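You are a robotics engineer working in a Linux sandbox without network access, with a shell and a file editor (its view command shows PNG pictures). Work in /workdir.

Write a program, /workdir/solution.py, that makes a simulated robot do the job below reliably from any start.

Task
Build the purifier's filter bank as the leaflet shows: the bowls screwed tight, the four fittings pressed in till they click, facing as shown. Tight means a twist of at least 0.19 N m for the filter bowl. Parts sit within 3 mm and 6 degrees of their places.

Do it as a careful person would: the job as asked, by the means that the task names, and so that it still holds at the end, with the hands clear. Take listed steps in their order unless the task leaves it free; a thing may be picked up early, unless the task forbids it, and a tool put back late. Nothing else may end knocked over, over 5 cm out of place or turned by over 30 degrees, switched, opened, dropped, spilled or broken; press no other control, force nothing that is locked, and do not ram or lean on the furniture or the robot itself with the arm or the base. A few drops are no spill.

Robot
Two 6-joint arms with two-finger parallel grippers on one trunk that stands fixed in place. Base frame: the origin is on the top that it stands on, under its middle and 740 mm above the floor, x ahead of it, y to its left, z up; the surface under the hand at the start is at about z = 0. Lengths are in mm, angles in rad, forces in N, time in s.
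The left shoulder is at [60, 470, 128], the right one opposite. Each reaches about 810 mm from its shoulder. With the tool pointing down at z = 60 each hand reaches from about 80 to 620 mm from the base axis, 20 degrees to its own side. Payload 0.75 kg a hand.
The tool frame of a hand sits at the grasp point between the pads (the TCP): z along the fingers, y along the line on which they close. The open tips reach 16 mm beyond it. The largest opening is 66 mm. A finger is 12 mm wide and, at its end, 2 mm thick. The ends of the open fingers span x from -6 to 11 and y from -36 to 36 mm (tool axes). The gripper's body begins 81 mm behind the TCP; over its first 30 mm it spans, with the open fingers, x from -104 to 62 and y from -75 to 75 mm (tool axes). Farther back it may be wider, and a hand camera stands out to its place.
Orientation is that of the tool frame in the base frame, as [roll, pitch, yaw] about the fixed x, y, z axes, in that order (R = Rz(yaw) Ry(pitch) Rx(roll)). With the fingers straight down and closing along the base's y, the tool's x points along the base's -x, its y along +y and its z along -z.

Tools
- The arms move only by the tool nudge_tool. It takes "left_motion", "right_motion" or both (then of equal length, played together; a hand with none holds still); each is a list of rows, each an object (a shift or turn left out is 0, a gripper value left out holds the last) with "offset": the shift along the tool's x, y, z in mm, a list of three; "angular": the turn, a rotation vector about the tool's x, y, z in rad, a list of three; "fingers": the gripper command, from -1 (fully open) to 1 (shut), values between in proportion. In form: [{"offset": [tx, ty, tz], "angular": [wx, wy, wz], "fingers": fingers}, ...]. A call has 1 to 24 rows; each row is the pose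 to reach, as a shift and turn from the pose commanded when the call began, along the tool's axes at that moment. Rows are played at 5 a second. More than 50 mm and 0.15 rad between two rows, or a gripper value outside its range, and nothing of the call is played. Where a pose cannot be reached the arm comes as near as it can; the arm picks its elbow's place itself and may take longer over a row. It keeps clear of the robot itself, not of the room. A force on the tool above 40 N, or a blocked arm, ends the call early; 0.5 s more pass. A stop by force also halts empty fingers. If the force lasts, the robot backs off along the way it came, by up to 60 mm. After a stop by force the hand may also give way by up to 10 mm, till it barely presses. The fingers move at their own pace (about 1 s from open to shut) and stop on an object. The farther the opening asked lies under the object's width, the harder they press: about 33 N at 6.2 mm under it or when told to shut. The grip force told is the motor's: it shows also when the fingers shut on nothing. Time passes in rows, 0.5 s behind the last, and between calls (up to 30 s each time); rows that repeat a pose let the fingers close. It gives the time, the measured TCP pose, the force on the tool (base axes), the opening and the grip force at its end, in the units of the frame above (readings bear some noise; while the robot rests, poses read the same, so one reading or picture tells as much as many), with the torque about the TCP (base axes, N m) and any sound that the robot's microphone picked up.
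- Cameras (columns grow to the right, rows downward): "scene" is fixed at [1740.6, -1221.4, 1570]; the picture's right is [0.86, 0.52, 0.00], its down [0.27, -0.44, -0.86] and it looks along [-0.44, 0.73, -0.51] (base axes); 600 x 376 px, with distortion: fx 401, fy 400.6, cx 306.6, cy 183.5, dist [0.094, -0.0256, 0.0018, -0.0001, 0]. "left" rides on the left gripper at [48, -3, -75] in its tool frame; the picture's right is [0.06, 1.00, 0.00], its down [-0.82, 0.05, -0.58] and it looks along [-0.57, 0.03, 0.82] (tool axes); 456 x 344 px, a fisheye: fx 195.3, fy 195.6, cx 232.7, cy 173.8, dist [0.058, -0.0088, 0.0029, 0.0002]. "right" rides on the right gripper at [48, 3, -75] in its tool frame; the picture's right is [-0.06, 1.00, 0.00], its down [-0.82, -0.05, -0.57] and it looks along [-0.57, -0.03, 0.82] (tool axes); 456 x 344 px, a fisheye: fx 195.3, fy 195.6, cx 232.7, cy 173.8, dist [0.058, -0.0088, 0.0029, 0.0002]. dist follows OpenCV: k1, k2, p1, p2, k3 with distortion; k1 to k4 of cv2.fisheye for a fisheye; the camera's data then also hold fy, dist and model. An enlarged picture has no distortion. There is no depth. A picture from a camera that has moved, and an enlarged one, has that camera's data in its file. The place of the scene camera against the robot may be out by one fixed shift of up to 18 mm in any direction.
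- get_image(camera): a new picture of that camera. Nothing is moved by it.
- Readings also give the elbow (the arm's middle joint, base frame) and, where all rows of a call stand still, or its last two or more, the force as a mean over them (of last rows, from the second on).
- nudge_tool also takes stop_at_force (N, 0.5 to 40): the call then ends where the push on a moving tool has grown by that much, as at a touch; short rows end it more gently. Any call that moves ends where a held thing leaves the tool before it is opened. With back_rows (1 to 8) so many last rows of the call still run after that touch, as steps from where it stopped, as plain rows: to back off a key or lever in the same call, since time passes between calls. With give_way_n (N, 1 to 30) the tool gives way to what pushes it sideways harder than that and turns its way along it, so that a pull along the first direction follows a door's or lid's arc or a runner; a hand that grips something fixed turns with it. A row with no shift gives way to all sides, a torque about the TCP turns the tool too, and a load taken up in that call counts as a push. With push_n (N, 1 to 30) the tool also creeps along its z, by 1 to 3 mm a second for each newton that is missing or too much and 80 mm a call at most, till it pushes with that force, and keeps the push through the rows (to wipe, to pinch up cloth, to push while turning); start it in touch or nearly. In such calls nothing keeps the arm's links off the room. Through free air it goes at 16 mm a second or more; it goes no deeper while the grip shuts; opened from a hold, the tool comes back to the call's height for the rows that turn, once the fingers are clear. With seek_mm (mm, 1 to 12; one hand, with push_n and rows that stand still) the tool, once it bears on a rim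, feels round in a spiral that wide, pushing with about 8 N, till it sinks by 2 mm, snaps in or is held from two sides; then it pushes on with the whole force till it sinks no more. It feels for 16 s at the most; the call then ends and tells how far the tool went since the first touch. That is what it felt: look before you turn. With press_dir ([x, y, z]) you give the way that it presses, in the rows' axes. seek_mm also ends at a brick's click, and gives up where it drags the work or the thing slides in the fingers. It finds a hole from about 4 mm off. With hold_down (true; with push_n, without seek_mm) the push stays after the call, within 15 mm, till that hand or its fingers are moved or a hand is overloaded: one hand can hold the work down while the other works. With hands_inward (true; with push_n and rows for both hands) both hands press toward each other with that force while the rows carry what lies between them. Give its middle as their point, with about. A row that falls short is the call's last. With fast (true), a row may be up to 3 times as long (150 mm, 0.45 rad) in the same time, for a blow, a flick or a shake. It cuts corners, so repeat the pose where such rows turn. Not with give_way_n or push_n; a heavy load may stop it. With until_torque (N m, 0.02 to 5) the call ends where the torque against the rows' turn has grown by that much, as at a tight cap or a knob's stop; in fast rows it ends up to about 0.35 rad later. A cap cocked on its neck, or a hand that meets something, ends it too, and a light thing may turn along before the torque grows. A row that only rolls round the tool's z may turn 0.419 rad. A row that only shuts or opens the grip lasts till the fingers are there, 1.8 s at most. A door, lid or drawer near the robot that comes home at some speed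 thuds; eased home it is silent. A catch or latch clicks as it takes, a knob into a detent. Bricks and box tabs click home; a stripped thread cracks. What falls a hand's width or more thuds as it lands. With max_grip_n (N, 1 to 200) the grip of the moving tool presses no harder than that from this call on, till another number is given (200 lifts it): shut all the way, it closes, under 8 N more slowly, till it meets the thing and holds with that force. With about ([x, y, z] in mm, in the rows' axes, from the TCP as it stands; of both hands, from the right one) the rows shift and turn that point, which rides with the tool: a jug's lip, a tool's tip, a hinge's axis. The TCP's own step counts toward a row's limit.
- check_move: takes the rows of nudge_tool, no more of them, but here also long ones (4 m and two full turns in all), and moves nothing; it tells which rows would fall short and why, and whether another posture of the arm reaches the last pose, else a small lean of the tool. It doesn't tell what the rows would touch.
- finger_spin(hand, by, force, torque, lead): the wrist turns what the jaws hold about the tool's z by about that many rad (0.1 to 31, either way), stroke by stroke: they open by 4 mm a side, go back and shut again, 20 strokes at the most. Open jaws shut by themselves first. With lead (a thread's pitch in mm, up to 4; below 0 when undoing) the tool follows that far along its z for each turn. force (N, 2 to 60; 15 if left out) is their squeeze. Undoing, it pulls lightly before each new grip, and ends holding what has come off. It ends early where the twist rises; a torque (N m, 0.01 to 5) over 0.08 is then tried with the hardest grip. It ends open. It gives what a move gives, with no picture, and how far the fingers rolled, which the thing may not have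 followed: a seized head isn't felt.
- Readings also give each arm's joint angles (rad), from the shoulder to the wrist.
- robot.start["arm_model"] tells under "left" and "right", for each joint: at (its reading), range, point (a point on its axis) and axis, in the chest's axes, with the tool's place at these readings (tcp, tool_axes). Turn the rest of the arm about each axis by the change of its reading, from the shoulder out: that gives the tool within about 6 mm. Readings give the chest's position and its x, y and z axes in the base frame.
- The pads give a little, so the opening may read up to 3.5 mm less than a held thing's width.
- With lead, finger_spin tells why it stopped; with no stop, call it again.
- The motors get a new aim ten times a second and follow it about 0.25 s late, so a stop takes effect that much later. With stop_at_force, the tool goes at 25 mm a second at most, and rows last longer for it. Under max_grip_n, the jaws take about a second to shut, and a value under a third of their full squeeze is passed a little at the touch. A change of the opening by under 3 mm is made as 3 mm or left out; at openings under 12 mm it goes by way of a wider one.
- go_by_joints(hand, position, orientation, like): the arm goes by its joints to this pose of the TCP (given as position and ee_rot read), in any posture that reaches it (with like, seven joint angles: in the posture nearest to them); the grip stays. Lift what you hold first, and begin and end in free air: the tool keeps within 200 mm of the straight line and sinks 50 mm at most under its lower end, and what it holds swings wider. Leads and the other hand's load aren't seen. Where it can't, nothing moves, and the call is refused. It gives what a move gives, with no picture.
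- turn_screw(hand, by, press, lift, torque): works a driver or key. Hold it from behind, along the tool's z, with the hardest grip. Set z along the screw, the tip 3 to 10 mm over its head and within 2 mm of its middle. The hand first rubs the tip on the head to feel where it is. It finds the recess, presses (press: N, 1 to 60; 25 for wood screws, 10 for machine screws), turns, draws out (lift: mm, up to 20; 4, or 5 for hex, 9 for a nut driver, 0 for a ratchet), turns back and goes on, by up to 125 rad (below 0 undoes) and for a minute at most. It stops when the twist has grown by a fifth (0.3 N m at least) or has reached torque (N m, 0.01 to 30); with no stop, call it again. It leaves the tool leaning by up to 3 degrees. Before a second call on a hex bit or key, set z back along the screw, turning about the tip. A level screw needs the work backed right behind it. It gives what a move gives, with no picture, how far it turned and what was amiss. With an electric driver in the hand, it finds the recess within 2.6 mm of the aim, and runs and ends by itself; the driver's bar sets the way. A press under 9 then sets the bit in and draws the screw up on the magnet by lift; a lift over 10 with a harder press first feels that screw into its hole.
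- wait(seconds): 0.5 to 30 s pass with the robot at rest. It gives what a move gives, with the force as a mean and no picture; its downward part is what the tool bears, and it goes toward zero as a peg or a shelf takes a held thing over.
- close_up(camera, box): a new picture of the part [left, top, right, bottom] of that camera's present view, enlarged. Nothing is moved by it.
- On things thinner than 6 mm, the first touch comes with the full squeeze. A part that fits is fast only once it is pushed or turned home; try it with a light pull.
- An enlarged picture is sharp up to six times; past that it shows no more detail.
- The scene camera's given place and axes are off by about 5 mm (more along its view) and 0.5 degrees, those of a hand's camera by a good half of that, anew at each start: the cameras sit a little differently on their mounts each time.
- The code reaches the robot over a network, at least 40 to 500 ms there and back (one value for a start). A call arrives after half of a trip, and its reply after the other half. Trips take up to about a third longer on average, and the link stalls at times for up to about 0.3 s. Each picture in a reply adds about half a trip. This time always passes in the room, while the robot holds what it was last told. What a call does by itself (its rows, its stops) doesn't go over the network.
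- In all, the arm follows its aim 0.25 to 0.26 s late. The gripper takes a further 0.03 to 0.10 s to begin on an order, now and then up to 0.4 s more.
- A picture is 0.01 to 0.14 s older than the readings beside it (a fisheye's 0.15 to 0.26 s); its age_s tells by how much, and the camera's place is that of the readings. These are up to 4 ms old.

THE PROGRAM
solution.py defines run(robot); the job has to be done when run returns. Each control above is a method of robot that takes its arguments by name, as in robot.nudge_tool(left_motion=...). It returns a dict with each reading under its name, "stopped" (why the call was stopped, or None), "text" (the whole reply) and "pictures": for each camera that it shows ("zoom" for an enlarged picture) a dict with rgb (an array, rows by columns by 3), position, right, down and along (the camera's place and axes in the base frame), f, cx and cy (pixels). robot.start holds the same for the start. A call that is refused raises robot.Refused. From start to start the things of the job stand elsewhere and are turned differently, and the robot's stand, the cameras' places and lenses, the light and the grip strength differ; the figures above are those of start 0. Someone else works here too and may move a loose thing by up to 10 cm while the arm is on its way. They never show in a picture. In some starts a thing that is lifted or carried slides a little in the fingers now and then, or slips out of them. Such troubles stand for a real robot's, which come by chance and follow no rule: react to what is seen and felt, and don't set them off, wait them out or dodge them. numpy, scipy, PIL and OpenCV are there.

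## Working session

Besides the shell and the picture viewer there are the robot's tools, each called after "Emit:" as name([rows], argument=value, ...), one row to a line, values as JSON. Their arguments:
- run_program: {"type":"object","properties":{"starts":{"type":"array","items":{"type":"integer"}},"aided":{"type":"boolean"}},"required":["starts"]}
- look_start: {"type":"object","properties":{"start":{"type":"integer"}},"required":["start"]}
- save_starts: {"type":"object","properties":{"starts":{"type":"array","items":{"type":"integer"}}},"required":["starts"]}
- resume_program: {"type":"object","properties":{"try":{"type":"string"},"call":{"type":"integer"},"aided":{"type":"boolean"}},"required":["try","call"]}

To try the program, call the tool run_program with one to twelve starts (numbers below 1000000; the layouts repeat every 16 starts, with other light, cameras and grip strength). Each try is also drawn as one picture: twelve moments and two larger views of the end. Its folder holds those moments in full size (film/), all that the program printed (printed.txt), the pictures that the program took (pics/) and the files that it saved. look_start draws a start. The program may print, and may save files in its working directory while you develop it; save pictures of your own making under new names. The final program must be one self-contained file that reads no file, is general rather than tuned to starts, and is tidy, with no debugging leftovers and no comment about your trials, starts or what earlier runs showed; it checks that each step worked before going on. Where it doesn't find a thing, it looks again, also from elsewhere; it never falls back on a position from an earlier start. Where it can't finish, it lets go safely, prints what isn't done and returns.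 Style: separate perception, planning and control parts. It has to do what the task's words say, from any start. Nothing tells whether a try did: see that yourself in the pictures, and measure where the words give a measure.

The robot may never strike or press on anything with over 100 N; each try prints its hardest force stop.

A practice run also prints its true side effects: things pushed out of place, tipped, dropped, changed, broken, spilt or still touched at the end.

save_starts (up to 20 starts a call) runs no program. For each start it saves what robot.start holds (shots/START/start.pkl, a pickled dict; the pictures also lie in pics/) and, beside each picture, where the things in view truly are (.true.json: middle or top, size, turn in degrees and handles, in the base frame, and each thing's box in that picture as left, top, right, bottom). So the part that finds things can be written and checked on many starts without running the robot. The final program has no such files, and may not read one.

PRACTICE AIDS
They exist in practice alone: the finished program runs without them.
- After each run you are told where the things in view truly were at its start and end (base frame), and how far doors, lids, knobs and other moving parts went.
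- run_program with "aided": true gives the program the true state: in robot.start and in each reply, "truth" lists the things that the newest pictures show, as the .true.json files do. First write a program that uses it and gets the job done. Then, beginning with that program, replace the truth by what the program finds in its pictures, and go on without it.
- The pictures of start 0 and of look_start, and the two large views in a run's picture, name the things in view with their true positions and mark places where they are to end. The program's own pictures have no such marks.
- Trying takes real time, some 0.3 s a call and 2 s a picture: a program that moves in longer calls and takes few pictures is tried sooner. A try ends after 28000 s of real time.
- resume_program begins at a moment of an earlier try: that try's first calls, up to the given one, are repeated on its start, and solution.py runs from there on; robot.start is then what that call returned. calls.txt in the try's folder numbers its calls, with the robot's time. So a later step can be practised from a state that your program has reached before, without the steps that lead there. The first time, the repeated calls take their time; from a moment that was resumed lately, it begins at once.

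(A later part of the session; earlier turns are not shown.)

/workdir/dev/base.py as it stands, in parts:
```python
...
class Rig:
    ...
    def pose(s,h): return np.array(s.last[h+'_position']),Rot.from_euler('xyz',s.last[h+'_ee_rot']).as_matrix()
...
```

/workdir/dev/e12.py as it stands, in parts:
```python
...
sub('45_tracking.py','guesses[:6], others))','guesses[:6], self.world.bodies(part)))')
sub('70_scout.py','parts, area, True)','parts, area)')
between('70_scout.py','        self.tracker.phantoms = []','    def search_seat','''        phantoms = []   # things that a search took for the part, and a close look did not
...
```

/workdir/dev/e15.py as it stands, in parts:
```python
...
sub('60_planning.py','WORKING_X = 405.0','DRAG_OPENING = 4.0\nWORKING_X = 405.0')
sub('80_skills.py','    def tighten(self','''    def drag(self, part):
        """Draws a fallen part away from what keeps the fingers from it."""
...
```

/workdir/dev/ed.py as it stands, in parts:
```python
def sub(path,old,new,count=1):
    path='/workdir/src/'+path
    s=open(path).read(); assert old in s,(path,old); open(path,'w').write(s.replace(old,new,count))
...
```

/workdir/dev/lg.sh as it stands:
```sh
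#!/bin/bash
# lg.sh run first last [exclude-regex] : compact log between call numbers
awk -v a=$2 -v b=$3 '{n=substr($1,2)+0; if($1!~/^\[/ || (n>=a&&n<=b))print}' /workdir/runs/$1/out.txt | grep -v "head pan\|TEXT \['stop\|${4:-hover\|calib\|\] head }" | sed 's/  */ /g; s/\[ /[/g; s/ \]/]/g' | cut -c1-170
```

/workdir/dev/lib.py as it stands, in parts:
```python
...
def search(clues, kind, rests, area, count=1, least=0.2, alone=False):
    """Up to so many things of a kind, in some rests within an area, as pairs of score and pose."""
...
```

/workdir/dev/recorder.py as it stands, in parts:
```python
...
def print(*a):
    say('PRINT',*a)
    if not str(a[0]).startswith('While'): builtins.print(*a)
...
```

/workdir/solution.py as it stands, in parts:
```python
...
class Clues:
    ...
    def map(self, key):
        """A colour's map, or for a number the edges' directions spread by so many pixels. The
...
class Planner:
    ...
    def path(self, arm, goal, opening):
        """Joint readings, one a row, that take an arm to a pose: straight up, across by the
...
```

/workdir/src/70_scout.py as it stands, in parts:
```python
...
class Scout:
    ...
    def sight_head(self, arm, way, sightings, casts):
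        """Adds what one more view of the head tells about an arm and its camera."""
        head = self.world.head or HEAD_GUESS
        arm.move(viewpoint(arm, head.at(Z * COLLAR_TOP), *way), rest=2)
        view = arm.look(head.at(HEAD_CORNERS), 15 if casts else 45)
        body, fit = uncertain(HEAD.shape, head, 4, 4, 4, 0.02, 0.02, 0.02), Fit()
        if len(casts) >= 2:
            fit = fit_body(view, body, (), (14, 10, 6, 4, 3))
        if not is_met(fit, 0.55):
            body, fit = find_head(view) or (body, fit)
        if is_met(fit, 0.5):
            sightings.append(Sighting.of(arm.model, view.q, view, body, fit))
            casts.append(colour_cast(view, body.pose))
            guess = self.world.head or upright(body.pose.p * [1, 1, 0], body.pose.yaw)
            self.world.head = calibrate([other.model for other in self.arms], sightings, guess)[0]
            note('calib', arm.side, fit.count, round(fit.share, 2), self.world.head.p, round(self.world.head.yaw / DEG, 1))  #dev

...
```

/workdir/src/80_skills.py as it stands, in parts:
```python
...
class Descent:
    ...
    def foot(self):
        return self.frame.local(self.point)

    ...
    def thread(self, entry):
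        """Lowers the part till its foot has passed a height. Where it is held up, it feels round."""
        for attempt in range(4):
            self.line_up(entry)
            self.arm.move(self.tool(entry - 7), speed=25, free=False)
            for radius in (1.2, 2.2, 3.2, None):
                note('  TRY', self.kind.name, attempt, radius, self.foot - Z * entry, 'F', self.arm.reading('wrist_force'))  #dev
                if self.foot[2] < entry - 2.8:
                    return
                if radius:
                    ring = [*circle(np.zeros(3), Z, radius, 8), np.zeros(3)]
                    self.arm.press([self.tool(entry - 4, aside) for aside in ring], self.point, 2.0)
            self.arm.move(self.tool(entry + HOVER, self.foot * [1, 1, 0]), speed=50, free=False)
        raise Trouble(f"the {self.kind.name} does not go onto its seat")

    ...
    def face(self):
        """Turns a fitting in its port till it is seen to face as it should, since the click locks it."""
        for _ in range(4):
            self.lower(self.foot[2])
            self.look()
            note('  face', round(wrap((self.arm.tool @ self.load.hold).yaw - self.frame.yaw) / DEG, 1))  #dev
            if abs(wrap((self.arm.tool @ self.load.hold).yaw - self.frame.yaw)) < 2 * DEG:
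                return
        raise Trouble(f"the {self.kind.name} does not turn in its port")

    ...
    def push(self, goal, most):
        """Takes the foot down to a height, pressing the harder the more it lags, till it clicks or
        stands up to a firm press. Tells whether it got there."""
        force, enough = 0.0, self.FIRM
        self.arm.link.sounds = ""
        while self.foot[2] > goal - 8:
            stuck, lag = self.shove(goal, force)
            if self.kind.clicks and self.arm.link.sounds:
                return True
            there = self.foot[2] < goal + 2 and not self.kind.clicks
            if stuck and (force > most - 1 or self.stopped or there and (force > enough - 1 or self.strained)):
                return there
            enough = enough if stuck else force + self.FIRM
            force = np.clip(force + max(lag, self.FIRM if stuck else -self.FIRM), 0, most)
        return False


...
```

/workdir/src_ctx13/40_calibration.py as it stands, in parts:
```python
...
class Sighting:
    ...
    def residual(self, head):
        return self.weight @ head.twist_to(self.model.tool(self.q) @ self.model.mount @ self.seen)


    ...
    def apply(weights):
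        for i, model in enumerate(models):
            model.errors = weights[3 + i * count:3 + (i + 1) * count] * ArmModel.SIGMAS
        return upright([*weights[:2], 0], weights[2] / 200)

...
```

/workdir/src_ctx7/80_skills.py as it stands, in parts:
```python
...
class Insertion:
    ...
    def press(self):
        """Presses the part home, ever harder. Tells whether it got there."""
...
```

```bash
cd /workdir; python3 - <<'E'
import re,glob,collections,numpy as np
H={'core tube':25,'rubber seal':25,'cartridge':34.3,'end cap':113.3}
D=collections.defaultdict(list)
for r in sorted(glob.glob('runs/032_*')):
    step=None;last=None;seen=None
    for l in open(r+'/out.txt'):
        if '=== STEP' in l:
            if step and last: D[step].append((round(last[1]-H[step],1),last[0],None if seen is None else round(seen-H[step],1)))
            step=next((k for k in H if k in l),None);last=seen=None
        m=re.search(r'push \(?([\d.]+)\)? \[(.*?)\]',l)
        if m: last=(float(m[1]),float(m[2].split()[2]));seen=None
        m=re.search(r'seated .*? \d+ \(\(\[(.*?)\]',l)
        if m: seen=float(m[1].split(',')[2])
for k,v in D.items():
    a=np.array([[x if x is not None else np.nan for x in t] for t in v]); print(k,len(v),'felt',np.percentile(a[:,0],[0,25,50,75,100]).round(1),'force',np.percentile(a[:,1],[0,50,100]).round(),'seen',np.nanpercentile(a[:,2],[0,25,50,75,100]).round(1),'felt>1:',[t for t in v if t[0]>1])
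E
sed -n 1,200p src/20_shapes.py | head -0; cat src/10_geometry.py src/22_hand.py
```

```text
core tube 36 felt [-0.4  0.5  0.8  1.2  1.9] force [ 6.  8. 13.] seen [-1.8  0.8  1.1  1.2  2. ] felt>1: [(1.1, 6.3, 1.4), (1.2, 6.1, 1.1), (1.3, 7.0, 1.1), (1.5, 7.1, 0.8), (1.2, 9.0, 0.6), (1.4, 10.5, 0.9), (1.6, 9.0, 1.3), (1.8, 13.2, 1.0), (1.9, 7.1, 1.4), (1.2, 6.5, 1.1), (1.3, 6.8, 1.1), (1.4, 7.4, 0.6), (1.4, 7.8, 1.2), (1.2, 6.8, 1.1)]
rubber seal 36 felt [-1.1  0.1  0.4  0.6  1.6] force [10. 16. 33.] seen [-0.7 -0.1  0.1  0.2  0.5] felt>1: [(1.6, 20.6, 0.4)]
cartridge 36 felt [0.  0.3 0.4 0.8 1.8] force [ 6.  8. 18.] seen [0.3 0.6 0.8 1.4 2.4] felt>1: [(1.1, 7.6, 1.6), (1.8, 7.9, 1.6), (1.5, 18.0, 1.3)]
end cap 36 felt [-1.5 -0.2  0.   0.1  1.9] force [ 6.  7. 21.] seen [-0.3  0.   0.1  0.3  1.8] felt>1: [(1.9, 7.6, 1.6), (1.7, 6.0, 1.8)]
# ======================================================================================
# Geometry
# ======================================================================================

X, Y, Z = np.eye(3)
DEG = np.pi / 180


def turn(vector):
    """The rotation matrix of a rotation vector."""
    return cv2.Rodrigues(np.asarray(vector, float))[0]


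def turn_vector(matrix):
    return Rotation.from_matrix(matrix).as_rotvec()


def unit(v):
    return v / (np.linalg.norm(v, axis=-1, keepdims=True) + 1e-12)


def wrap(angle):
    return (angle + np.pi) % (2 * np.pi) - np.pi


def bearing(v):
    return float(np.arctan2(v[1], v[0]))


def turn_between(a, b):
    """The shortest rotation that takes the unit vector a to b."""
    axis = np.cross(a, b)
    return turn(unit(axis) * np.arctan2(np.linalg.norm(axis), a @ b))


def twist_length(twist):
    return max(np.linalg.norm(twist[:3]), 290 * np.linalg.norm(twist[3:]))


class Pose:
    """A place p and axes R (as columns)."""

    def __init__(self, p=(0, 0, 0), R=np.eye(3)):
        self.p, self.R = np.array(p, float), np.array(R, float)

    def __matmul__(self, other):
        return Pose(self.at(other.p), self.R @ other.R)

    def at(self, points):
        return np.asarray(points, float) @ self.R.T + self.p

    def local(self, points):
        return (np.asarray(points, float) - self.p) @ self.R

    def inverse(self):
        return Pose(-self.R.T @ self.p, self.R.T)

    def shifted(self, step):
        return Pose(self.p + step, self.R)

    def twisted(self, twist):
        """Shifted by twist[:3] and turned about its own origin by twist[3:]."""
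        return Pose(self.p + twist[:3], turn(twist[3:]) @ self.R)

    def twist_to(self, other):
        return np.r_[other.p - self.p, turn_vector(other.R @ self.R.T)]

    def turned_about(self, point, vector):
        R = turn(vector)
        return Pose(point + R @ (self.p - point), R @ self.R)

    @property
    def axis(self):
        return self.R[:, 2]

    @property
    def yaw(self):
        return bearing(self.R[:, 0])


def upright(p, yaw=0.0):
    return Pose(p, turn(Z * yaw))


def tool_axes(heading, lean):
    """Tool axes with level jaws, the fingers leaning from straight down toward a heading."""
    return turn(Z * heading) @ turn(Y * (np.pi - lean))


def lean_of(tool):
    return float(np.arccos(np.clip(-tool.axis[2], -1, 1)))


class Kinematics:
    """One arm: waist, shoulder, elbow, forearm roll, wrist pitch and wrist roll."""

    UPPER = np.array([60.0, 0.0, 300.0])
    FORE = 300.0
    HAND = 199.7
    LOW = np.array([-3.05, -1.81, 0.22, -3.05, -1.83, -3.05])
    HIGH = np.array([3.05, 1.22, 3.10, 3.05, 2.19, 3.05])

    def __init__(self, shoulder):
        self.shoulder = np.array(shoulder, float)

    def chain(self, q):
        """The tool's pose, and each joint's axis with a point on it."""
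        waist = turn(Z * q[0])
        upper = waist @ turn(Y * q[1])
        fore = upper @ turn(Y * q[2])
        rolled = fore @ turn(Z * q[3])
        pitched = rolled @ turn(Y * q[4])
        elbow = self.shoulder + upper @ self.UPPER
        wrist = elbow + fore[:, 2] * self.FORE
        tool = Pose(wrist + pitched[:, 2] * self.HAND, pitched @ turn(Z * q[5]))
        axes = np.array([Z, waist[:, 1], waist[:, 1], fore[:, 2], rolled[:, 1], pitched[:, 2]])
        return tool, axes, np.array([self.shoulder, self.shoulder, elbow, wrist, wrist, wrist])

    def forward(self, q):
        return self.chain(q)[0]

    def jacobian(self, q, point):
        _, axes, points = self.chain(q)
        return np.vstack([np.cross(axes, point - points).T, axes.T])

    def links(self, tool):
        """Points along the upper arm, the elbow and the forearm, and the arm's radius at each."""
        q = self.inverse(tool)
        upper = turn(Z * q[0]) @ turn(Y * q[1])
        elbow, wrist = self.shoulder + upper @ self.UPPER, tool.p - self.HAND * tool.axis
        points = np.vstack([self.shoulder + np.outer(np.arange(150, 300, 20), upper[:, 2]),
                            elbow + np.outer([-25, 25], upper[:, 1]), np.linspace(elbow, wrist, 13)])
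        return points, np.repeat([17, 26, 24, 33], [8, 4, 5, 6])

    def stretch(self, tool):
        """How far the wrist is from the shoulder."""
        return float(np.linalg.norm(tool.p - self.HAND * tool.axis - self.shoulder))

    def inverse(self, tool):
        """Joint angles with the elbow up and the wrist unflipped; the arm is stretched
        out toward a pose that lies too far off."""
        wrist = tool.p - self.HAND * tool.axis - self.shoulder
        upper, crank = np.linalg.norm(self.UPPER), np.arctan2(self.UPPER[0], self.UPPER[2])
        cosine = (wrist @ wrist - upper ** 2 - self.FORE ** 2) / (2 * upper * self.FORE)
        bend = np.arccos(np.clip(cosine, -1, 1))
        lift = np.arctan2(self.FORE * np.sin(bend), upper + self.FORE * np.cos(bend))
        q = [bearing(wrist), np.arctan2(np.hypot(*wrist[:2]), wrist[2]) - lift - crank, bend + crank]
        M = (turn(Z * q[0]) @ turn(Y * (q[1] + q[2]))).T @ tool.R
        return np.array(q + [bearing(M[:, 2]), np.arccos(np.clip(M[2, 2], -1, 1)), np.arctan2(M[2, 1], -M[2, 0])])
# --------------------------------------------------------------------------------------
# The hand, in the tool's frame
# --------------------------------------------------------------------------------------

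FULL_OPENING = 66.0
# Sections of a finger: z, least and greatest x, and its inner and outer face beyond the opening.
FINGER = np.array([[15.5, -2.5, 7.5, 0.0, 2.0], [0.0, -9.0, 12.0, 1.3, 9.5], [-35.0, -24.0, 21.0, 4.3, 25.0],
                   [-50.0, -29.0, 30.0, 5.6, 29.0], [-60.0, -24.0, 26.0, 6.5, 29.0], [-75.0, -19.0, 22.0, 6.5, 29.0]])
TIP_X, TIP_Z, TIP_HALF_WIDTH = 2.5, 15.5, 5.0
PADS = np.array([[TIP_X, 0.0, z] for z in (-5.0, 5.0, TIP_Z)])
# Boxes round the rail, its plate, the two cameras and the wrist: the spans of x, y and z.
HAND_BOXES = [((-18, 18), (-75, 75), (-102, -75)), ((-32, 30), (-45, 45), (-104, -94)),
              ((37, 61), (-11, 11), (-94, -73)), ((-112, -58), (-22, 22), (-140, -96)),
              ((-38, 28), (-30, 30), (-200, -104))]


def finger_section(z, opening, side, grown=0.0, count=2):
    low, high, inner, outer = (np.interp(-z, -FINGER[:, 0], column) for column in FINGER.T[1:])
    return np.array([[x, side * (opening / 2 + y), z] for x in np.linspace(low - grown, high + grown, count)
                     for y in (inner - grown, outer + grown)])


def finger_pieces(opening, grown=0.0):
    return [np.vstack([finger_section(z + grown, opening, side, grown) for z in pair])
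            for side in (-1, 1) for pair in zip(FINGER[:-1, 0], FINGER[1:, 0])]


def box_points(spans, step):
    """Points on the faces of a box."""
    axes = [np.linspace(low, high, int((high - low) / step) + 2) for low, high in spans]
    grid = np.array(list(product(*axes)))
    return grid[((grid == grid.min(0)) | (grid == grid.max(0))).any(1)]


@lru_cache(None)
def hand_shape(opening):
    shape = Shape(blocks=finger_pieces(opening))
    for spans in HAND_BOXES:
        shape.block(*spans)
    return shape


@lru_cache(None)
def hand_points(opening):
    """Points on the hand, each with the room that it needs round it."""
    fingers = np.vstack([finger_section(z, opening, side, count=3 if z > -15 else 4)
                         for z in (15.5, 8, 0, -10, -20, -35, -50, -62) for side in (-1, 1)])
    body = np.vstack([box_points(spans, 17 if spans[2][0] > -150 else 34) for spans in HAND_BOXES])
    points = np.vstack([fingers, body])
    return points, np.interp(-points[:, 2], [-12, 0, 70], [0, 0.7, 4])


@dataclass(eq=False)
class Grasp:
    """The tool's pose in a thing's frame, the thing's width between the jaws, and how poor a
    choice it is."""

    tool: Pose
    width: float
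    cost: float = 0.0


def grasps(point, width, headings, leans, pad=3.0, above=-99.0, cost=0.0):
    """Grasps with level jaws that hold a point of a thing at z = pad of the tool, or nearer to the
    tips where these have to stay above some height of the thing. Angles are in degrees."""
    found = []
    for heading, lean in product(headings, leans):
        R, depth = tool_axes(heading * DEG, lean * DEG), pad
        if abs(lean) < 80:
            free = point[2] - above - TIP_HALF_WIDTH * abs(np.sin(lean * DEG))
            depth = max(pad, TIP_Z - free / np.cos(lean * DEG))
        awkward = ((abs(lean) - 15) / 40) ** 2 + 0.7 * (lean < 0)
        found.append(Grasp(Pose(point - R @ [TIP_X, 0, depth], R), width, cost + awkward))
    return found


def tip_grasps(point, width, headings, leans, pads=(9.5, 13.5), axes=np.eye(3)):
    """Grasps near the fingertips for a thing that has fallen over, and so lies close to the table.
    The headings and leans refer to some axes of the thing."""
    return [Grasp(Pose(point - R @ [TIP_X, 0, pad], R), width, 1.0 + (pad / 10) ** 4)
            for heading, lean, pad in product(headings, leans, pads) for R in [axes @ tool_axes(heading * DEG, lean * DEG)]]


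def corner_grasps(point, width):
    """Leaning grasps in which the lowest corners of the fingertips lie beside a point."""
    return [Grasp(Pose(point - R @ (TIP_X + TIP_HALF_WIDTH, 0, TIP_Z), R), width, (lean / 25) ** 2)
            for lean in (10, 16, 22, 28, 34, 40) for R in [tool_axes(0, lean * DEG)]]


def rim_grasps(point, width, headings, leans, pad, cost):
    """Grasps across a cylinder that lies along x, for which the jaws need not be level."""
    found = []
    for heading, lean, side in product(headings, leans, (1, -1)):
        fingers = tool_axes(heading * DEG, lean * DEG)[:, 2]
        jaws = side * unit(np.cross(X, fingers))
        R = np.array([np.cross(jaws, fingers), jaws, fingers]).T
        found.append(Grasp(Pose(point - R @ [TIP_X, 0, pad], R), width, cost + (lean / 60) ** 2))
    return found
```

```bash
cd /workdir; cat src/20_shapes.py src/30_vision.py src/40_calibration.py
```

```text
# ======================================================================================
# Models of the things
# ======================================================================================


def across(axis):
    """Two unit vectors at right angles to an axis and to each other."""
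    first = unit(np.cross(axis, X if abs(axis[0]) < 0.8 else Y))
    return first, np.cross(axis, first)


def circle(middle, axis, radius, count):
    angles = np.linspace(0, 2 * np.pi, count, endpoint=False)
    return middle + radius * np.c_[np.cos(angles), np.sin(angles)] @ across(axis)


@dataclass
class Shape:
    """A thing in its own frame: the edges to look for, the cylinders that hide what lies behind
    them, and the further convex pieces that take up room."""

    rims: list = field(default_factory=list)     # (middle, axis, radius)
    walls: list = field(default_factory=list)    # (one end, other end, radius)
    lines: list = field(default_factory=list)    # (one end, other end)
    solids: list = field(default_factory=list)   # (one end, other end, radius)
    blocks: list = field(default_factory=list)   # the corners of a convex piece
    spots: list = field(default_factory=list)    # points that show its colour, if no solids do
    grain: list = field(default_factory=list)    # points among ribs that run along z
    spacing: float = 5.0

    def rim(self, z, radius, xy=(0, 0)):
        self.rims.append((np.array([*xy, z], float), Z, radius))
        return self

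    def wall(self, low, high, radius, xy=(0, 0)):
        self.walls.append((np.array([*xy, low], float), np.array([*xy, high], float), radius))
        return self

    def solid(self, low, high, radius, xy=(0, 0)):
        self.solids.append((np.array([*xy, low], float), np.array([*xy, high], float), radius))
        return self

    def drum(self, a, b, radius):
        """A solid cylinder with its outline, along any axis."""
        a, b = np.array(a, float), np.array(b, float)
        axis = unit(b - a)
        self.rims += [(a, axis, radius), (b, axis, radius)]
        self.walls.append((a, b, radius))
        self.solids.append((a + 0.3 * axis, b - 0.3 * axis, radius - 0.1))
        return self

    def block(self, x, y, z):
        self.blocks.append(np.array(list(product(x, y, z)), float))
        return self

    def pillar(self, low, high, radius, xy=(0, 0)):
        self.blocks.append(np.vstack([circle((*xy, z), Z, radius / np.cos(np.pi / 12), 12) for z in (low, high)]))
        return self

    def line(self, a, b):
        self.lines.append((np.array(a, float), np.array(b, float)))
        return self

    def hulls(self, grown):
        """For each convex piece, points that span it."""
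        return [np.vstack([circle(end, unit(b - a), radius + grown, 16) for end in
                           (a - grown * unit(b - a), b + grown * unit(b - a))])
                for a, b, radius in self.solids] + self.blocks

    @cached_property
    def paint(self):
        """Points that show the thing's colour from any side."""
        return np.vstack(self.spots or [circle(a + (b - a) * share, unit(b - a), 0.8 * radius, 6) for a, b, radius
                                        in self.solids if radius > 6.5 for share in (0.3, 0.65, 0.95)])

    @cached_property
    def faces(self):
        """For each block, the planes that bound it. Further planes blunt its edges and corners."""
        ways = unit(np.array([way for way in product((-1.0, 0.0, 1.0), repeat=3) if any(way)]))
        return [np.unique(np.vstack([ConvexHull(block).equations, np.c_[ways, -(block @ ways.T).max(0)]]).round(4), axis=0)
                for block in self.blocks]

    @cached_property
    def skin(self):
        """Points all over the thing."""
        rings = [circle(a + (b - a) * share, unit(b - a), radius, 10) for a, b, radius in self.solids
                 for share in np.linspace(0, 1, int(np.linalg.norm(b - a) / 25) + 2)]
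        return np.vstack(rings + self.blocks)

    def edges(self, eye, spacing):
        """Points on the edges as seen from an eye, with the edges' directions."""
        points, tangents = [], []

        def add_line(a, b):
            count = max(2, int(np.linalg.norm(b - a) / spacing))
            points.append(a + np.outer((np.arange(count) + 0.5) / count, b - a))
            tangents.append(np.tile(unit(b - a), (count, 1)))

        for middle, axis, radius in self.rims:
            u, v = across(axis)
            angles = np.linspace(0, 2 * np.pi, max(16, int(2 * np.pi * radius / spacing)), endpoint=False)
            cos, sin = np.cos(angles)[:, None], np.sin(angles)[:, None]
            points.append(middle + radius * (cos * u + sin * v))
            tangents.append(cos * v - sin * u)
        for a, b, radius in self.walls:
            axis = unit(b - a)
            toward = (eye - a) - axis * ((eye - a) @ axis)
            ratio = radius / (np.linalg.norm(toward) + 1e-9)
            if ratio < 1:
                side = np.cross(axis, unit(toward)) * np.sqrt(1 - ratio ** 2)
                for sign in (-1, 1):
                    out = radius * (unit(toward) * ratio + sign * side)
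                    add_line(a + out, b + out)
        for a, b in self.lines:
            add_line(a, b)
        return np.vstack(points), np.vstack(tangents)

    def contains(self, point, margin):
        return bool(self.hides(point[None], point + 1e-3, margin)[0])

    def hides(self, points, eye, margin):
        """Which points lie behind the thing's solids, each grown by a margin."""
        hidden = np.zeros(len(points), bool)
        for a, b, radius in self.solids:
            axis, length = unit(b - a), np.linalg.norm(b - a)
            start, step = points - a, eye - points
            height, climb = start @ axis, step @ axis + 1e-9
            start, step = start - np.outer(height, axis), step - np.outer(climb, axis)
            ends = np.array([-margin - height, length + margin - height]) / climb
            first, last = np.maximum(ends.min(0), 0), np.minimum(ends.max(0), 1)
            nearest = np.clip(-(start * step).sum(1) / ((step * step).sum(1) + 1e-9), first, last)
            gap = np.linalg.norm(start + nearest[:, None] * step, axis=1)
            hidden |= (first < last) & (gap < radius + margin)
        return hidden


@dataclass(eq=False)
class Body:
    """A shape at a pose. The columns of spread are the twists by which it may be off."""

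    shape: Shape
    pose: Pose
    spread: np.ndarray = field(default_factory=lambda: np.zeros((6, 0)))


def spread_about(frame, origin, *sigmas):
    """The spread of a body at an origin, with errors along and about another frame's axes."""
    shifts = [np.r_[axis, 0, 0, 0] for axis in frame.R.T]
    turns = [np.r_[np.cross(axis, origin - frame.p), axis] for axis in frame.R.T]
    return np.array(shifts + turns).T * sigmas


def uncertain(shape, pose, *sigmas, frame=None):
    """A body that may be off along and about the axes of a frame, by default upright at its origin."""
    return Body(shape, pose, spread_about(frame or Pose(pose.p), pose.p, *sigmas))
# ======================================================================================
# Perception: pictures and the fitting of edges
# ======================================================================================


def camera_pose(picture):
    axes = np.array([picture["right"], picture["down"], picture["along"]], float).T
    return Pose(picture["position"], Rotation.from_matrix(axes).as_matrix())


def lens_pixels(picture, pose, points):
    """Where points appear in a camera's own, distorted picture."""
    x, y, z = pose.local(points).T
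    k = picture["dist"]
    if picture["model"] == "fisheye":
        radius = np.hypot(x, y) + 1e-9
        angle = np.arctan2(radius, z)
        scale = angle * (1 + sum(k[i] * angle ** (2 * i + 2) for i in range(4))) / radius
    else:
        square = (x * x + y * y) / z ** 2
        scale = (1 + k[0] * square + k[1] * square ** 2) / z
    return np.c_[picture["cx"] + picture["f"] * x * scale, picture["cy"] + picture["fy"] * y * scale]


class View:
    """An undistorted picture and the camera's pose as well as it is known."""

    def __init__(self, picture, pose, cast=np.zeros(3)):
        self.rgb = np.clip((picture["rgb"] + 10.0) * np.exp(-cast) - 10, 0, 255).astype(np.float32)
        self.f, self.centre = picture["f"], np.array([picture["cx"], picture["cy"]])
        self.pose = pose
        self.clear = np.ones(self.rgb.shape[:2], np.uint8)

    def pixels(self, points):
        local = self.pose.local(points)
        return self.centre + self.f * local[..., :2] / np.maximum(local[..., 2:], 1e-3)

    def rays(self, pixels):
        flat = (np.asarray(pixels, float) - self.centre) / self.f
        return unit(flat @ self.pose.R[:, :2].T + self.pose.axis)

    def on_level(self, pixels, z):
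        rays = self.rays(pixels)
        return self.pose.p + rays * (z - self.pose.p[2]) / rays[..., 2:]

    def sample(self, image, pixels):
        """An image's values at a two-dimensional array of pixels."""
        grid = np.clip(pixels, -1e4, 1e4).astype(np.float32)
        return cv2.remap(image, grid[..., 0], grid[..., 1], cv2.INTER_LINEAR, borderMode=cv2.BORDER_REPLICATE)

    def shows(self, pixels):
        """Which pixels lie in the picture and are not covered by the robot's own hand."""
        height, width = self.clear.shape
        u, v = np.moveaxis(np.clip(np.round(pixels), -1, 1e4).astype(int), -1, 0)
        inside = (u >= 3) & (u < width - 3) & (v >= 3) & (v < height - 3)
        return inside & (self.clear[np.clip(v, 0, height - 1), np.clip(u, 0, width - 1)] > 0)

    def cover(self, corners, mask):
        """Clears a mask within the outline of a convex thing."""
        depth = self.pose.local(corners)[:, 2] - 15
        front, back = depth > 0, depth <= 0
        if front.any():
            share = depth[front, None] / (depth[front, None] - depth[back])
            cuts = corners[front, None] + share[..., None] * (corners[back] - corners[front, None])
            pixels = self.pixels(np.vstack([corners[front], cuts.reshape(-1, 3)]))
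            cv2.fillConvexPoly(mask, cv2.convexHull(np.clip(pixels, -3e4, 3e4).astype(np.int32)), 0)


def visible_edges(view, body, others, spacing=8.0):
    """A body's edge points in view, some pixels apart, with their directions."""
    eye = view.pose.p
    step = spacing * np.linalg.norm(body.pose.p - eye) / view.f
    points, tangents = body.shape.edges(body.pose.local(eye), step)
    keep = ~body.shape.hides(points, body.pose.local(eye), -0.25)
    points, tangents = body.pose.at(points[keep]), tangents[keep] @ body.pose.R.T
    keep = view.shows(view.pixels(points))
    for other in others:
        if other is not body:
            keep &= ~other.shape.hides(other.pose.local(points), other.pose.local(eye), 0.6)
    return points[keep], tangents[keep]


def edge_normals(view, points, tangents):
    along = unit(view.pixels(points + 0.05 * tangents) - view.pixels(points))
    return np.c_[along[:, 1], -along[:, 0]]


def nearest_edges(view, pixels, normals, reach):
    """For each pixel: how far along its normal the likeliest edge lies, and if one does."""
    steps = np.arange(-reach - 3, reach + 4)
    line = pixels[:, None] + steps[None, :, None] * normals[:, None]
    sideways = normals[:, None, ::-1] * [-1, 1]
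    profile = np.mean([view.sample(view.rgb, line + k * sideways) for k in range(-2, 3)], axis=0)
    slope = np.linalg.norm(gaussian_filter1d(profile, 1.0, axis=1, order=1), axis=2) / np.sqrt(3)
    before, middle, after = slope[:, :-2], slope[:, 1:-1], slope[:, 2:]
    peak = (middle > before) & (middle >= after) & (middle > 1.8) & (np.abs(steps[1:-1]) <= reach)
    score = peak * np.sqrt(middle) * np.exp(-2.0 * (steps[1:-1] / reach) ** 2)
    best = (np.arange(len(pixels)), score.argmax(1))
    fraction = 0.5 * (before[best] - after[best]) / (before[best] - 2 * middle[best] + after[best] - 1e-9)
    return steps[1:-1][best[1]] + np.clip(fraction, -1, 1), score[best] > 0


@dataclass
class Fit:
    """How well a body's edges were found: their number in view, the share that was met, the
    squared distance gone in units of the spread, and the information that they give on the pose."""

    count: int = 0
    share: float = 0.0
    surprise: float = 0.0
    information: np.ndarray = field(default_factory=lambda: np.zeros((6, 6)))


def fit_body(view, body, others=(), reaches=(10, 6, 4, 3), prior=None):
    """Moves a body, within its spread about a prior pose, till its edges lie on the picture's."""
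    prior = prior or body.pose
    weights = np.linalg.lstsq(body.spread, prior.twist_to(body.pose), rcond=None)[0]
    fit = Fit()
    for reach in reaches:
        points, tangents = visible_edges(view, body, others)
        if len(points) < 8:
            return Fit()
        normals = edge_normals(view, points, tangents)
        offsets, found = nearest_edges(view, view.pixels(points), normals, reach)
        local = view.pose.local(points)
        slope = np.c_[normals, -(normals * local[:, :2]).sum(1) / local[:, 2]] * view.f / local[:, 2:]
        slope = slope @ view.pose.R.T
        jacobian = np.c_[slope, np.cross(points - body.pose.p, slope)]
        design, change = jacobian @ body.spread, np.zeros(len(weights))
        for scale in np.geomspace(reach / 2, max(0.5, reach / 8), 6):
            trust = found / (1 + ((offsets - design @ change) / scale) ** 2) / 1.5 ** 2
            normal = design.T @ (trust[:, None] * design) + np.eye(len(weights))
            change = np.linalg.solve(normal, design.T @ (trust * offsets) - weights)
        weights = weights + change
        body.pose = prior.twisted(body.spread @ weights)
        met = found & (np.abs(offsets - design @ change) < np.clip(0.2 * view.f / local[:, 2], 1.0, 1.6))
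        fit = Fit(len(points), float(met.mean()), weights @ weights, jacobian.T @ (trust[:, None] * jacobian))
    return fit


# --------------------------------------------------------------------------------------
# Finding the head
# --------------------------------------------------------------------------------------

HEAD_AREA = np.array([[240, -330], [760, 330]])


def plan_view(view, area, z, step=1.0):
    """The picture laid flat on a level plane (rows along x), and where it shows that plane."""
    x, y = np.meshgrid(*(np.arange(low, high, step) for low, high in area.T), indexing="ij")
    pixels = view.pixels(np.stack([x, y, np.full(x.shape, z)], axis=-1))
    return view.sample(cv2.GaussianBlur(view.rgb, (0, 0), 0.8), pixels), view.shows(pixels)


def ring_response(slopes, radius, width):
    """For each cell: how much brighter it gets outward across a ring round that cell."""
    half = int(radius + 3 * width + 1)
    x, y = np.mgrid[-half:half + 1, -half:half + 1]
    distance = np.hypot(x, y) + 1e-6
    ring = np.exp(-0.5 * ((distance - radius) / width) ** 2)
    ring /= ring.sum() * distance
    return sum(cv2.filter2D(slope, -1, (ring * d).astype(np.float32)) for slope, d in zip(slopes, (x, y)))


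def head_marks(view):
    """The middles of the collars and ports in the head's frame, and their pixels."""
    flat, shown = plan_view(view, HEAD_AREA, COLLAR_TOP - 1)
    slopes = np.gradient(cv2.GaussianBlur(np.log(flat.min(2) + 30), (0, 0), 1))
    slopes = [slope * shown / (np.hypot(*slopes) + 0.015) for slope in slopes]
    white = cv2.blur(((flat.min(2) > 0.4 * flat.max(2)) & (flat.min(2) > 70)).astype(np.float32), (15, 15))
    scales = (0.92, 1.0, 1.08)
    collars = white * np.max([ring_response(slopes, 26.5 * s, 1.3) - 0.5 * ring_response(slopes, 34 * s, 1.3)
                              for s in scales], axis=0)
    holes = white * np.clip(ring_response(slopes, 5, 1), 0, 1)
    marks = np.array([(*xy, COLLAR_TOP) for xy in SOCKETS] + [(*xy, PORT_TOP) for xy in PORTS])
    maps = [collars] * 3 + [holes] * 4
    slack = [np.pad(maximum_filter(m, 13), 160) for m in (collars, holes)]
    rows, columns = collars.shape
    best = (-1.0, None)
    for yaw in np.arange(-40, 41, 2) * DEG:
        for scale in scales:
            cells = np.round(scale * marks @ turn(Z * yaw).T)[:, :2].astype(int) + 160
            total = sum(slack[i >= 3][x:x + rows:2, y:y + columns:2] for i, (x, y) in enumerate(cells))
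            if total.max() > best[0]:
                best = (total.max(), cells - 160 + 2 * np.array(np.unravel_index(total.argmax(), total.shape)))
    found = []
    for mark, response, cell in zip(marks, maps, best[1]):
        corner = np.maximum(cell - 6, 0)
        patch = response[corner[0]:corner[0] + 13, corner[1]:corner[1] + 13]
        if patch.size and patch.max() > 0.3:
            xy = HEAD_AREA[0] + corner + np.unravel_index(patch.argmax(), patch.shape)
            found.append((mark, view.pixels(np.r_[xy, COLLAR_TOP - 1])))
    return found


def colour_cast(view, head):
    """The tint that a view gives to the white head: the logarithms of its colours against green."""
    outside = np.ones_like(view.clear)
    view.cover(head.at(list(product((-52, 52), (-128, 128), [DECK]))), outside)
    pixels = cv2.blur(view.rgb, (3, 3))[(outside == 0) & (view.clear > 0)]
    levels = np.log(pixels[(pixels.max(1) < 215) & (pixels.min(1) > 70)] + 10)
    return np.median(levels - levels[:, 1:2], axis=0) if len(levels) > 300 else np.zeros(3)


def find_head(view, others=()):
    """Searches a picture for the head. Gives its body and the fit, or None."""
    found = head_marks(view)
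    if len(found) < 5:
        return None
    marks, pixels = (np.array(part) for part in zip(*found))
    flat = view.on_level(pixels, COLLAR_TOP - 1)
    a, b = ((p - p.mean(0))[:, :2] @ [1, 1j] for p in (marks, flat))
    axes = turn(Z * np.angle((b * a.conj()).sum()))
    guess = Pose((flat.mean(0) - axes @ marks.mean(0)) * [1, 1, 0], axes)
    sigmas = np.array([20, 20, 15, 0.08, 0.08, 0.08])
    solved = least_squares(lambda w: np.r_[(view.pixels(guess.twisted(w * sigmas).at(marks)) - pixels).ravel(), 2 * w],
                           np.zeros(6), loss="soft_l1", f_scale=2)
    body = Body(HEAD.shape, guess.twisted(solved.x * sigmas), np.diag(sigmas / 2))
    return body, fit_body(view, body, others, (8, 6, 4, 3, 3))
# --------------------------------------------------------------------------------------
# Calibration: where a hand and its camera truly are
# --------------------------------------------------------------------------------------


class ArmModel:
    """Turns an arm's readings into true poses. Its errors are an offset of each joint, a sag
    of shoulder and elbow that grows with the reach, and a shift and turn of the camera."""

    SIGMAS = np.r_[[0.035, 0.015, 0.015, 0.07, 0.03, 0.05], [0.006, 0.004], [3.5] * 3, [0.008] * 3]

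    def __init__(self, kinematics, mount):
        self.kinematics, self.nominal_mount = kinematics, mount
        self.errors = np.zeros(len(self.SIGMAS))

    def offsets(self, q):
        forearm = np.sin(q[1] + q[2])
        load = np.array([0, np.sin(q[1] + 0.2) + forearm - 1.5, forearm - 1, 0, 0, 0])
        return self.errors[:6] + load * np.r_[0, self.errors[6:8], 0, 0, 0]

    def tool(self, q):
        """The tool's true pose at these readings."""
        return self.kinematics.forward(q + self.offsets(q))

    def readings(self, tool):
        """The readings at which the tool truly has this pose."""
        q = self.kinematics.inverse(tool)
        return q - self.offsets(q)

    @property
    def mount(self):
        return self.nominal_mount.twisted(self.errors[8:])

    def readings_of(self, picture):
        return self.kinematics.inverse(camera_pose(picture) @ self.nominal_mount.inverse())


@dataclass
class Sighting:
    """The head as one hand's camera saw it: its pose in the camera's frame, with the square
    root of the information on that pose."""

    model: ArmModel
    q: np.ndarray
    seen: Pose
    weight: np.ndarray

    @classmethod
    def of(cls, model, q, view, body, fit):
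        floor = np.diag(np.r_[[0.25] * 3, [0.0015] * 3] ** 2)
        covariance = np.linalg.inv(fit.information + 1e-6 * np.eye(6)) + floor
        weight = np.linalg.cholesky(np.linalg.inv(covariance)).T
        return cls(model, q, view.pose.inverse() @ body.pose, weight)

    def residual(self, head):
        return self.weight @ head.twist_to(self.model.tool(self.q) @ self.model.mount @ self.seen)


def calibrate(models, sightings, head):
    """Sets the arms' errors so that all sightings agree on one head that stands on the table.
    Gives that head's pose and each sighting's misfit."""
    count = len(ArmModel.SIGMAS)

    def apply(weights):
        for i, model in enumerate(models):
            model.errors = weights[3 + i * count:3 + (i + 1) * count] * ArmModel.SIGMAS
        return upright([*weights[:2], 0], weights[2] / 200)

    def residuals(weights):
        pose = apply(weights)
        misfits = [sighting.residual(pose) for sighting in sightings]
        return np.concatenate([m / (1 + m @ m / 40) ** 0.35 for m in misfits] + [weights[3:]])

    start = np.concatenate([head.p[:2], [head.yaw * 200]] + [m.errors / ArmModel.SIGMAS for m in models])
    head = apply(least_squares(residuals, start, max_nfev=25, ftol=1e-4).x)
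    return head, [float(np.linalg.norm(sighting.residual(head))) for sighting in sightings]
```

```bash
cd /workdir; cp -r src src_run032; python3 - <<'E'
import sys; sys.path.insert(0,'dev')
from ed import *
sub('80_skills.py','''        """Takes the foot down to a height, pressing the harder the more it lags, till it clicks or
        stands up to a firm press. Tells whether it got there."""''','''        """Takes the foot down to a height, pressing the harder the more it lags, till it clicks, or
        stands up to a firm press there or to the most force short of it. Tells whether it got there."""''')
sub('80_skills.py','''            there = self.foot[2] < goal + 2 and not self.kind.clicks
            if stuck and (force > most - 1 or self.stopped or there and (force > enough - 1 or self.strained)):
                return there
''','''            there = self.foot[2] < goal + 2 and not self.kind.clicks
            firm = self.strained or self.foot[2] < goal + 1 and force > enough - 1
            if stuck and (force > most - 1 or self.stopped or there and firm):
                return there
''')
sub('40_calibration.py','''    Gives that head's pose and each sighting's misfit."""''','''    Gives that head's pose."""''')
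sub('40_calibration.py','''    head = apply(least_squares(residuals, start, max_nfev=25, ftol=1e-4).x)
    return head, [float(np.linalg.norm(sighting.residual(head))) for sighting in sightings]''','''    return apply(least_squares(residuals, start, max_nfev=25, ftol=1e-4).x)''')
sub('70_scout.py','sightings, guess)[0]','sightings, guess)')
sub('80_skills.py','for attempt in range(4):','for _ in range(4):')
sub('80_skills.py',"self.kind.name, attempt, radius","self.kind.name, radius")
E
python3 build.py; cat > dev/lint.py <<'E'
import ast,re,collections
src=open('/workdir/solution.py').read(); t=ast.parse(src)
uses=collections.Counter()
for n in ast.walk(t):
    if isinstance(n,ast.Name) and isinstance(n.ctx,ast.Load): uses[n.id]+=1
    if isinstance(n,ast.Attribute) and isinstance(n.ctx,ast.Load): uses[n.attr]+=1
for n in ast.walk(t):
    if isinstance(n,(ast.FunctionDef,ast.ClassDef)) and not uses[n.name] and not n.name.startswith('__'): print('unused def',n.name,n.lineno)
    if isinstance(n,ast.Name) and isinstance(n.ctx,ast.Store) and not uses[n.id] and n.id!='_': print('unused name',n.id,n.lineno)
    if isinstance(n,ast.Attribute) and isinstance(n.ctx,ast.Store) and not uses[n.attr]: print('unused attr',n.attr,n.lineno)
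    if isinstance(n,(ast.Import,ast.ImportFrom)):
        for a in n.names:
            if not uses[a.asname or a.name]: print('unused import',a.name)
    if isinstance(n,ast.FunctionDef):
        loads={m.id for m in ast.walk(n) if isinstance(m,ast.Name) and isinstance(m.ctx,ast.Load)}
        for m in ast.walk(n):
            if isinstance(m,ast.Name) and isinstance(m.ctx,ast.Store) and m.id not in loads and m.id!='_': print('unused local',n.name,m.id,m.lineno)
        for a in n.args.args:
            if a.arg not in loads and a.arg not in('self','cls'): print('unused arg',n.name,a.arg)
# defaults never overridden
calls=collections.defaultdict(list)
for n in ast.walk(t):
    if isinstance(n,ast.Call):
        name=n.func.id if isinstance(n.func,ast.Name) else getattr(n.func,'attr',None); calls[name].append(n)
for n in ast.walk(t):
    if isinstance(n,ast.FunctionDef) and calls[n.name]:
        args=[a.arg for a in n.args.args if a.arg not in('self','cls')]
        for i,a in enumerate(args):
            if i>=len(args)-len(n.args.defaults) and not any(len(c.args)>i or any(isinstance(x,ast.Starred) for x in c.args) or any(k.arg in(a,None) for k in c.keywords) for c in calls[n.name]): print('default never set',n.name,a)
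L=src.split('\n'); print(len(L),'lines; over 120:',sum(len(l)>120 for l in L),'max',max(map(len,L)))
print([ (i+1,l.strip()) for i,l in enumerate(L) if re.search(r'note\(|truth|\bopen\(|debug|trial|TODO|\bstart \d|earlier run',l)])
E
python3 dev/lint.py; sed -n '1,3p;400,403p' runs/032_start128/calls.txt | cut -c1-260; grep -c snap runs/032_start128/calls.txt; ls runs/032_start128/pics | tail -4; ls runs/032_start128/pics | wc -l
```

```text
default never set visible_edges spacing
default never set plan_view step
default never set find_head others
default never set within_reach stretch
default never set settle tries
2899 lines; over 120: 30 max 136
[]
1 1.6 s go_by_joints
2 3.2 s go_by_joints
3 6.9 s nudge_tool
400 539.4 s nudge_tool
401 539.4 s close_up
402 542.4 s nudge_tool
403 542.5 s close_up
0
997_zoom.json
997_zoom.png
999_zoom.json
999_zoom.png
644
```

```bash
cd /workdir; awk 'length>120{print FILENAME": "FNR": "$0}' src/*.py | grep -v "#dev" | sed 's/src\///'; bash dev/lg.sh 032_start128 208 222 "hover\|calib\|\] head \|fit " | tail -12;  bash dev/lg.sh 032_start139 591 606 "hover\|calib\|\] head \|fit " | tail; bash dev/lg.sh 032_start143 209 222 "hover\|calib\|\] head \|fit " | tail -9; bash dev/lg.sh 032_start135 636 660 "hover\|calib\|\] head \|fit " | tail -12
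```

```text
20_shapes.py: 80:         return [np.unique(np.vstack([ConvexHull(block).equations, np.c_[ways, -(block @ ways.T).max(0)]]).round(4), axis=0)
22_hand.py: 81:             for heading, lean, pad in product(headings, leans, pads) for R in [axes @ tool_axes(heading * DEG, lean * DEG)]]
24_things.py: 171:               for grasp in grasps((x, y, 120), 63, [(skew - 90) * np.sign(y)], (5, 15, 25, 35, 45), 6.0, cost=skew / 30)]
24_things.py: 291:         return next((seat for seat in SOCKETS + PORTS if np.linalg.norm(self.head.local(point)[:2] - seat) < reach), None)
35_search.py: 152:     return sorted(((score * (wholeness(clues, kind, pose) if alone else 1), pose, rest) for score, pose, rest in matches),
35_search.py: 161:         xs, ys = (np.arange(low + half, max(high, low + 1) + half, 2 * half + rest.step) for low, high in np.transpose(area))
35_search.py: 175:     candidates = ranked(rough_matches(clues, kind, rests, area, 0.4 * least), clues, kind, alone)[:8 + 4 * count + len(rests)]
45_tracking.py: 10:              MINERAL: (0.42, 0.25), CARBON: (0.42, 0.25), TUBE: (0.48, 0.28), GAUGE: (0.46, 0.18), SEDIMENT: (0.42, 0.18),
45_tracking.py: 165:         self.world.set(part, upright(pose.p, pose.yaw) if is_upright(pose) else pose.shifted(sight / sight[2] * max(sunk, 0)))
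45_tracking.py: 197:         others = [other for other in self.world.with_head_at(head).bodies(part) if kind is not BOWL or other.shape is HEAD.shape]
45_tracking.py: 209:         guesses = (uncertain(kind.shape, view.tool @ load.hold @ upright((0, 0, 0), yaw * DEG), 2.5 * scale, 0.6, 2.5 * scale,
50_control.py: 49:             rows = {f"{arm.side}_motion": [{"offset": step.p.tolist(), "angular": turn_vector(step.R).tolist(), **fingers}
60_planning.py: 181:         spots = self.free_spots(room) + [world.surface(point) for point in world.head.at([(112, y, 0) for y in (-30, 0, 30, 60)])]
60_planning.py: 186:         return stands + [Stand(kind.alike(pose)) for pose in poses if room.distances(pose.at(kind.shape.skin)).min() > 8]
60_planning.py: 221:         stand = Stand(kind.alike(world.head @ upright((*part.seat, kind.home))), TUBE_TOP + HOVER - kind.home, part.seat)
60_planning.py: 256:                 offer(cost + self.REGRASP_COST * (end is not target), end, way, end, replace(first, target=first.target or end))
60_planning.py: 275:         way = cheapest([(max(posture_cost(arm, pose) for pose in (backed(tool), tool, tool.shifted(step))) + lean_of(tool),
60_planning.py: 332:                 tools = [self.world.head @ upright((*part.seat, z), yaw) @ grasp.tool for z in (BOWL.home, THREAD_START)]
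60_planning.py: 392:         axes = tool_axes(bearing(target - arm.kinematics.shoulder) + arm.sign * heading, lean) @ turn(-Z * arm.sign * roll)
60_planning.py: 402:         tool = tool.shifted(4 * unit((arm.kinematics.shoulder - tool.p + arm.kinematics.HAND * tool.axis) * [1, 1, 0.1]))
70_scout.py: 128:         part.pose, part.seat = upright((*seat, LOOSE if kind is BOWL or kind.clicks else kind.home), kind.facing or 0.0), seat
70_scout.py: 155:         return any(self.tracker.make_out(other.look(circle(middle, Z, reach, 12), 6), part) for other in islice(sides, 2))
70_scout.py: 190:         return self.tracker.follow_seated(view, head, part, anywhere) if part.seat else self.tracker.follow_loose(view, part)
80_skills.py: 213:         stays = part.centred and not part.hangs and source.seat == move.target.seat and is_engaged(part.kind, move.pose.p[2])
80_skills.py: 303:         descent, z = Descent(self.scout, arm, Load(part, move.grasp.tool.inverse(), width), part.seat, move.pose), part.pose.p[2]
80_skills.py: 349:         spot = min(spots, key=lambda spot: np.linalg.norm(spot - arm.tool.p) + np.linalg.norm(spot - arm.kinematics.shoulder))
80_skills.py: 368:         arm.press([first.shifted((last.p - first.p) * share) for share in (0, 0, 0, *np.linspace(0, 1, 8))], first.p, 6.0)
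90_job.py: 96:         elif there and kind is BOWL and (there.turned or there.pose.p[2] < THREAD_START + 3 and there.pose.axis[2] > np.cos(4.5 * DEG)):
90_job.py: 105:             self.bring([there] if there else [part for part in self.world.parts if part.kind is kind and not part.done], target)
90_job.py: 135:         missing = [f"{kind.name} ({'port' if kind.clicks else 'socket'} {(PORTS if kind.clicks else SOCKETS).index(seat) + 1})"
[208 298s] loose rubber seal 75 [2.2 12. 3. -0.5 0.7 -0.]
[210 300s] loose rubber seal 76 None
[211 300s] loose rubber seal 77 None
[213 304s] loose rubber seal 78 None
[215 306s] loose rubber seal 79 None
[217 309s] loose rubber seal 80 None
[217 309s] PRINT While fitting the rubber seal: the rubber seal is not where it should be.
[221 314s] found rubber seal 1 [((0.77), ([495., 276., 4.]), (1.0))]
[591 915s] seated end cap 175 (([-0.1, 1. , 113.6]), ([0. , -0.3]), 'yaw', 50.0)
[591 915s] === STEP filter bowl 82.0 True
[591 915s] MOVE 4.2 right [380. -209. 4.] -> (-17.0, 82.0) hd/lean [-20, 45] w 53
[593 921s] loose filter bowl 176 None
[594 921s] loose filter bowl 177 None
[596 926s] loose filter bowl 178 None
[598 929s] loose filter bowl 179 None
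[600 933s] loose filter bowl 180 None
[600 933s] PRINT While fitting the filter bowl: the filter bowl is not where it should be.
[604 939s] found filter bowl 1 [((0.51), ([411., -220., 4.]), (1.0))]
[209 393s] loose rubber seal 70 [-1.7 0.3 0.4 0. -0.2 0.]
[211 396s] loose rubber seal 71 None
[212 396s] loose rubber seal 72 None
[214 400s] loose rubber seal 73 None
[216 404s] loose rubber seal 74 None
[218 408s] loose rubber seal 75 None
[218 408s] PRINT While fitting the rubber seal: the rubber seal is not where it should be.
[222 415s] found rubber seal 1 [((0.76), ([559., 313., 4.]), (1.0))]
[640 853s] at grasp [0.3 -0.1 -0.2]
[641 854s] gripped 51.8 29.8 [0.1 0.1 -1.]
[643 856s] load filter bowl 188 [-0.4 -0.4 0. 0. -0.2 -0.1]
[644 859s] STOPPED nudge_tool stopped in row 4 (right hand): the held thing left the tool; the commanded pose is now the measured one
[644 859s] PRINT While fitting the filter bowl: stopped in row 4 (right hand): the held thing left the tool; the commanded pose is now the measured one.
[649 865s] found filter bowl 1 [((0.54), ([424., -280., 4.]), (1.0))]
[653 875s] loose filter bowl 192 [-0.5 0.3 -0.3 0.2 -0.3 -0.]
[653 875s] MOVE 2.3 right [424. -280. 3.] -> (-17.0, 82.0) hd/lean [70, 45] w 53
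[655 880s] loose filter bowl 193 [-0.5 1.5 0.2 0.1 0.2 0.]
[657 881s] loose filter bowl 194 [0.1 0.4 0.2 0.2 0.1 -0.]
[660 885s] at grasp [-0.2 0.1 -0.7]
```

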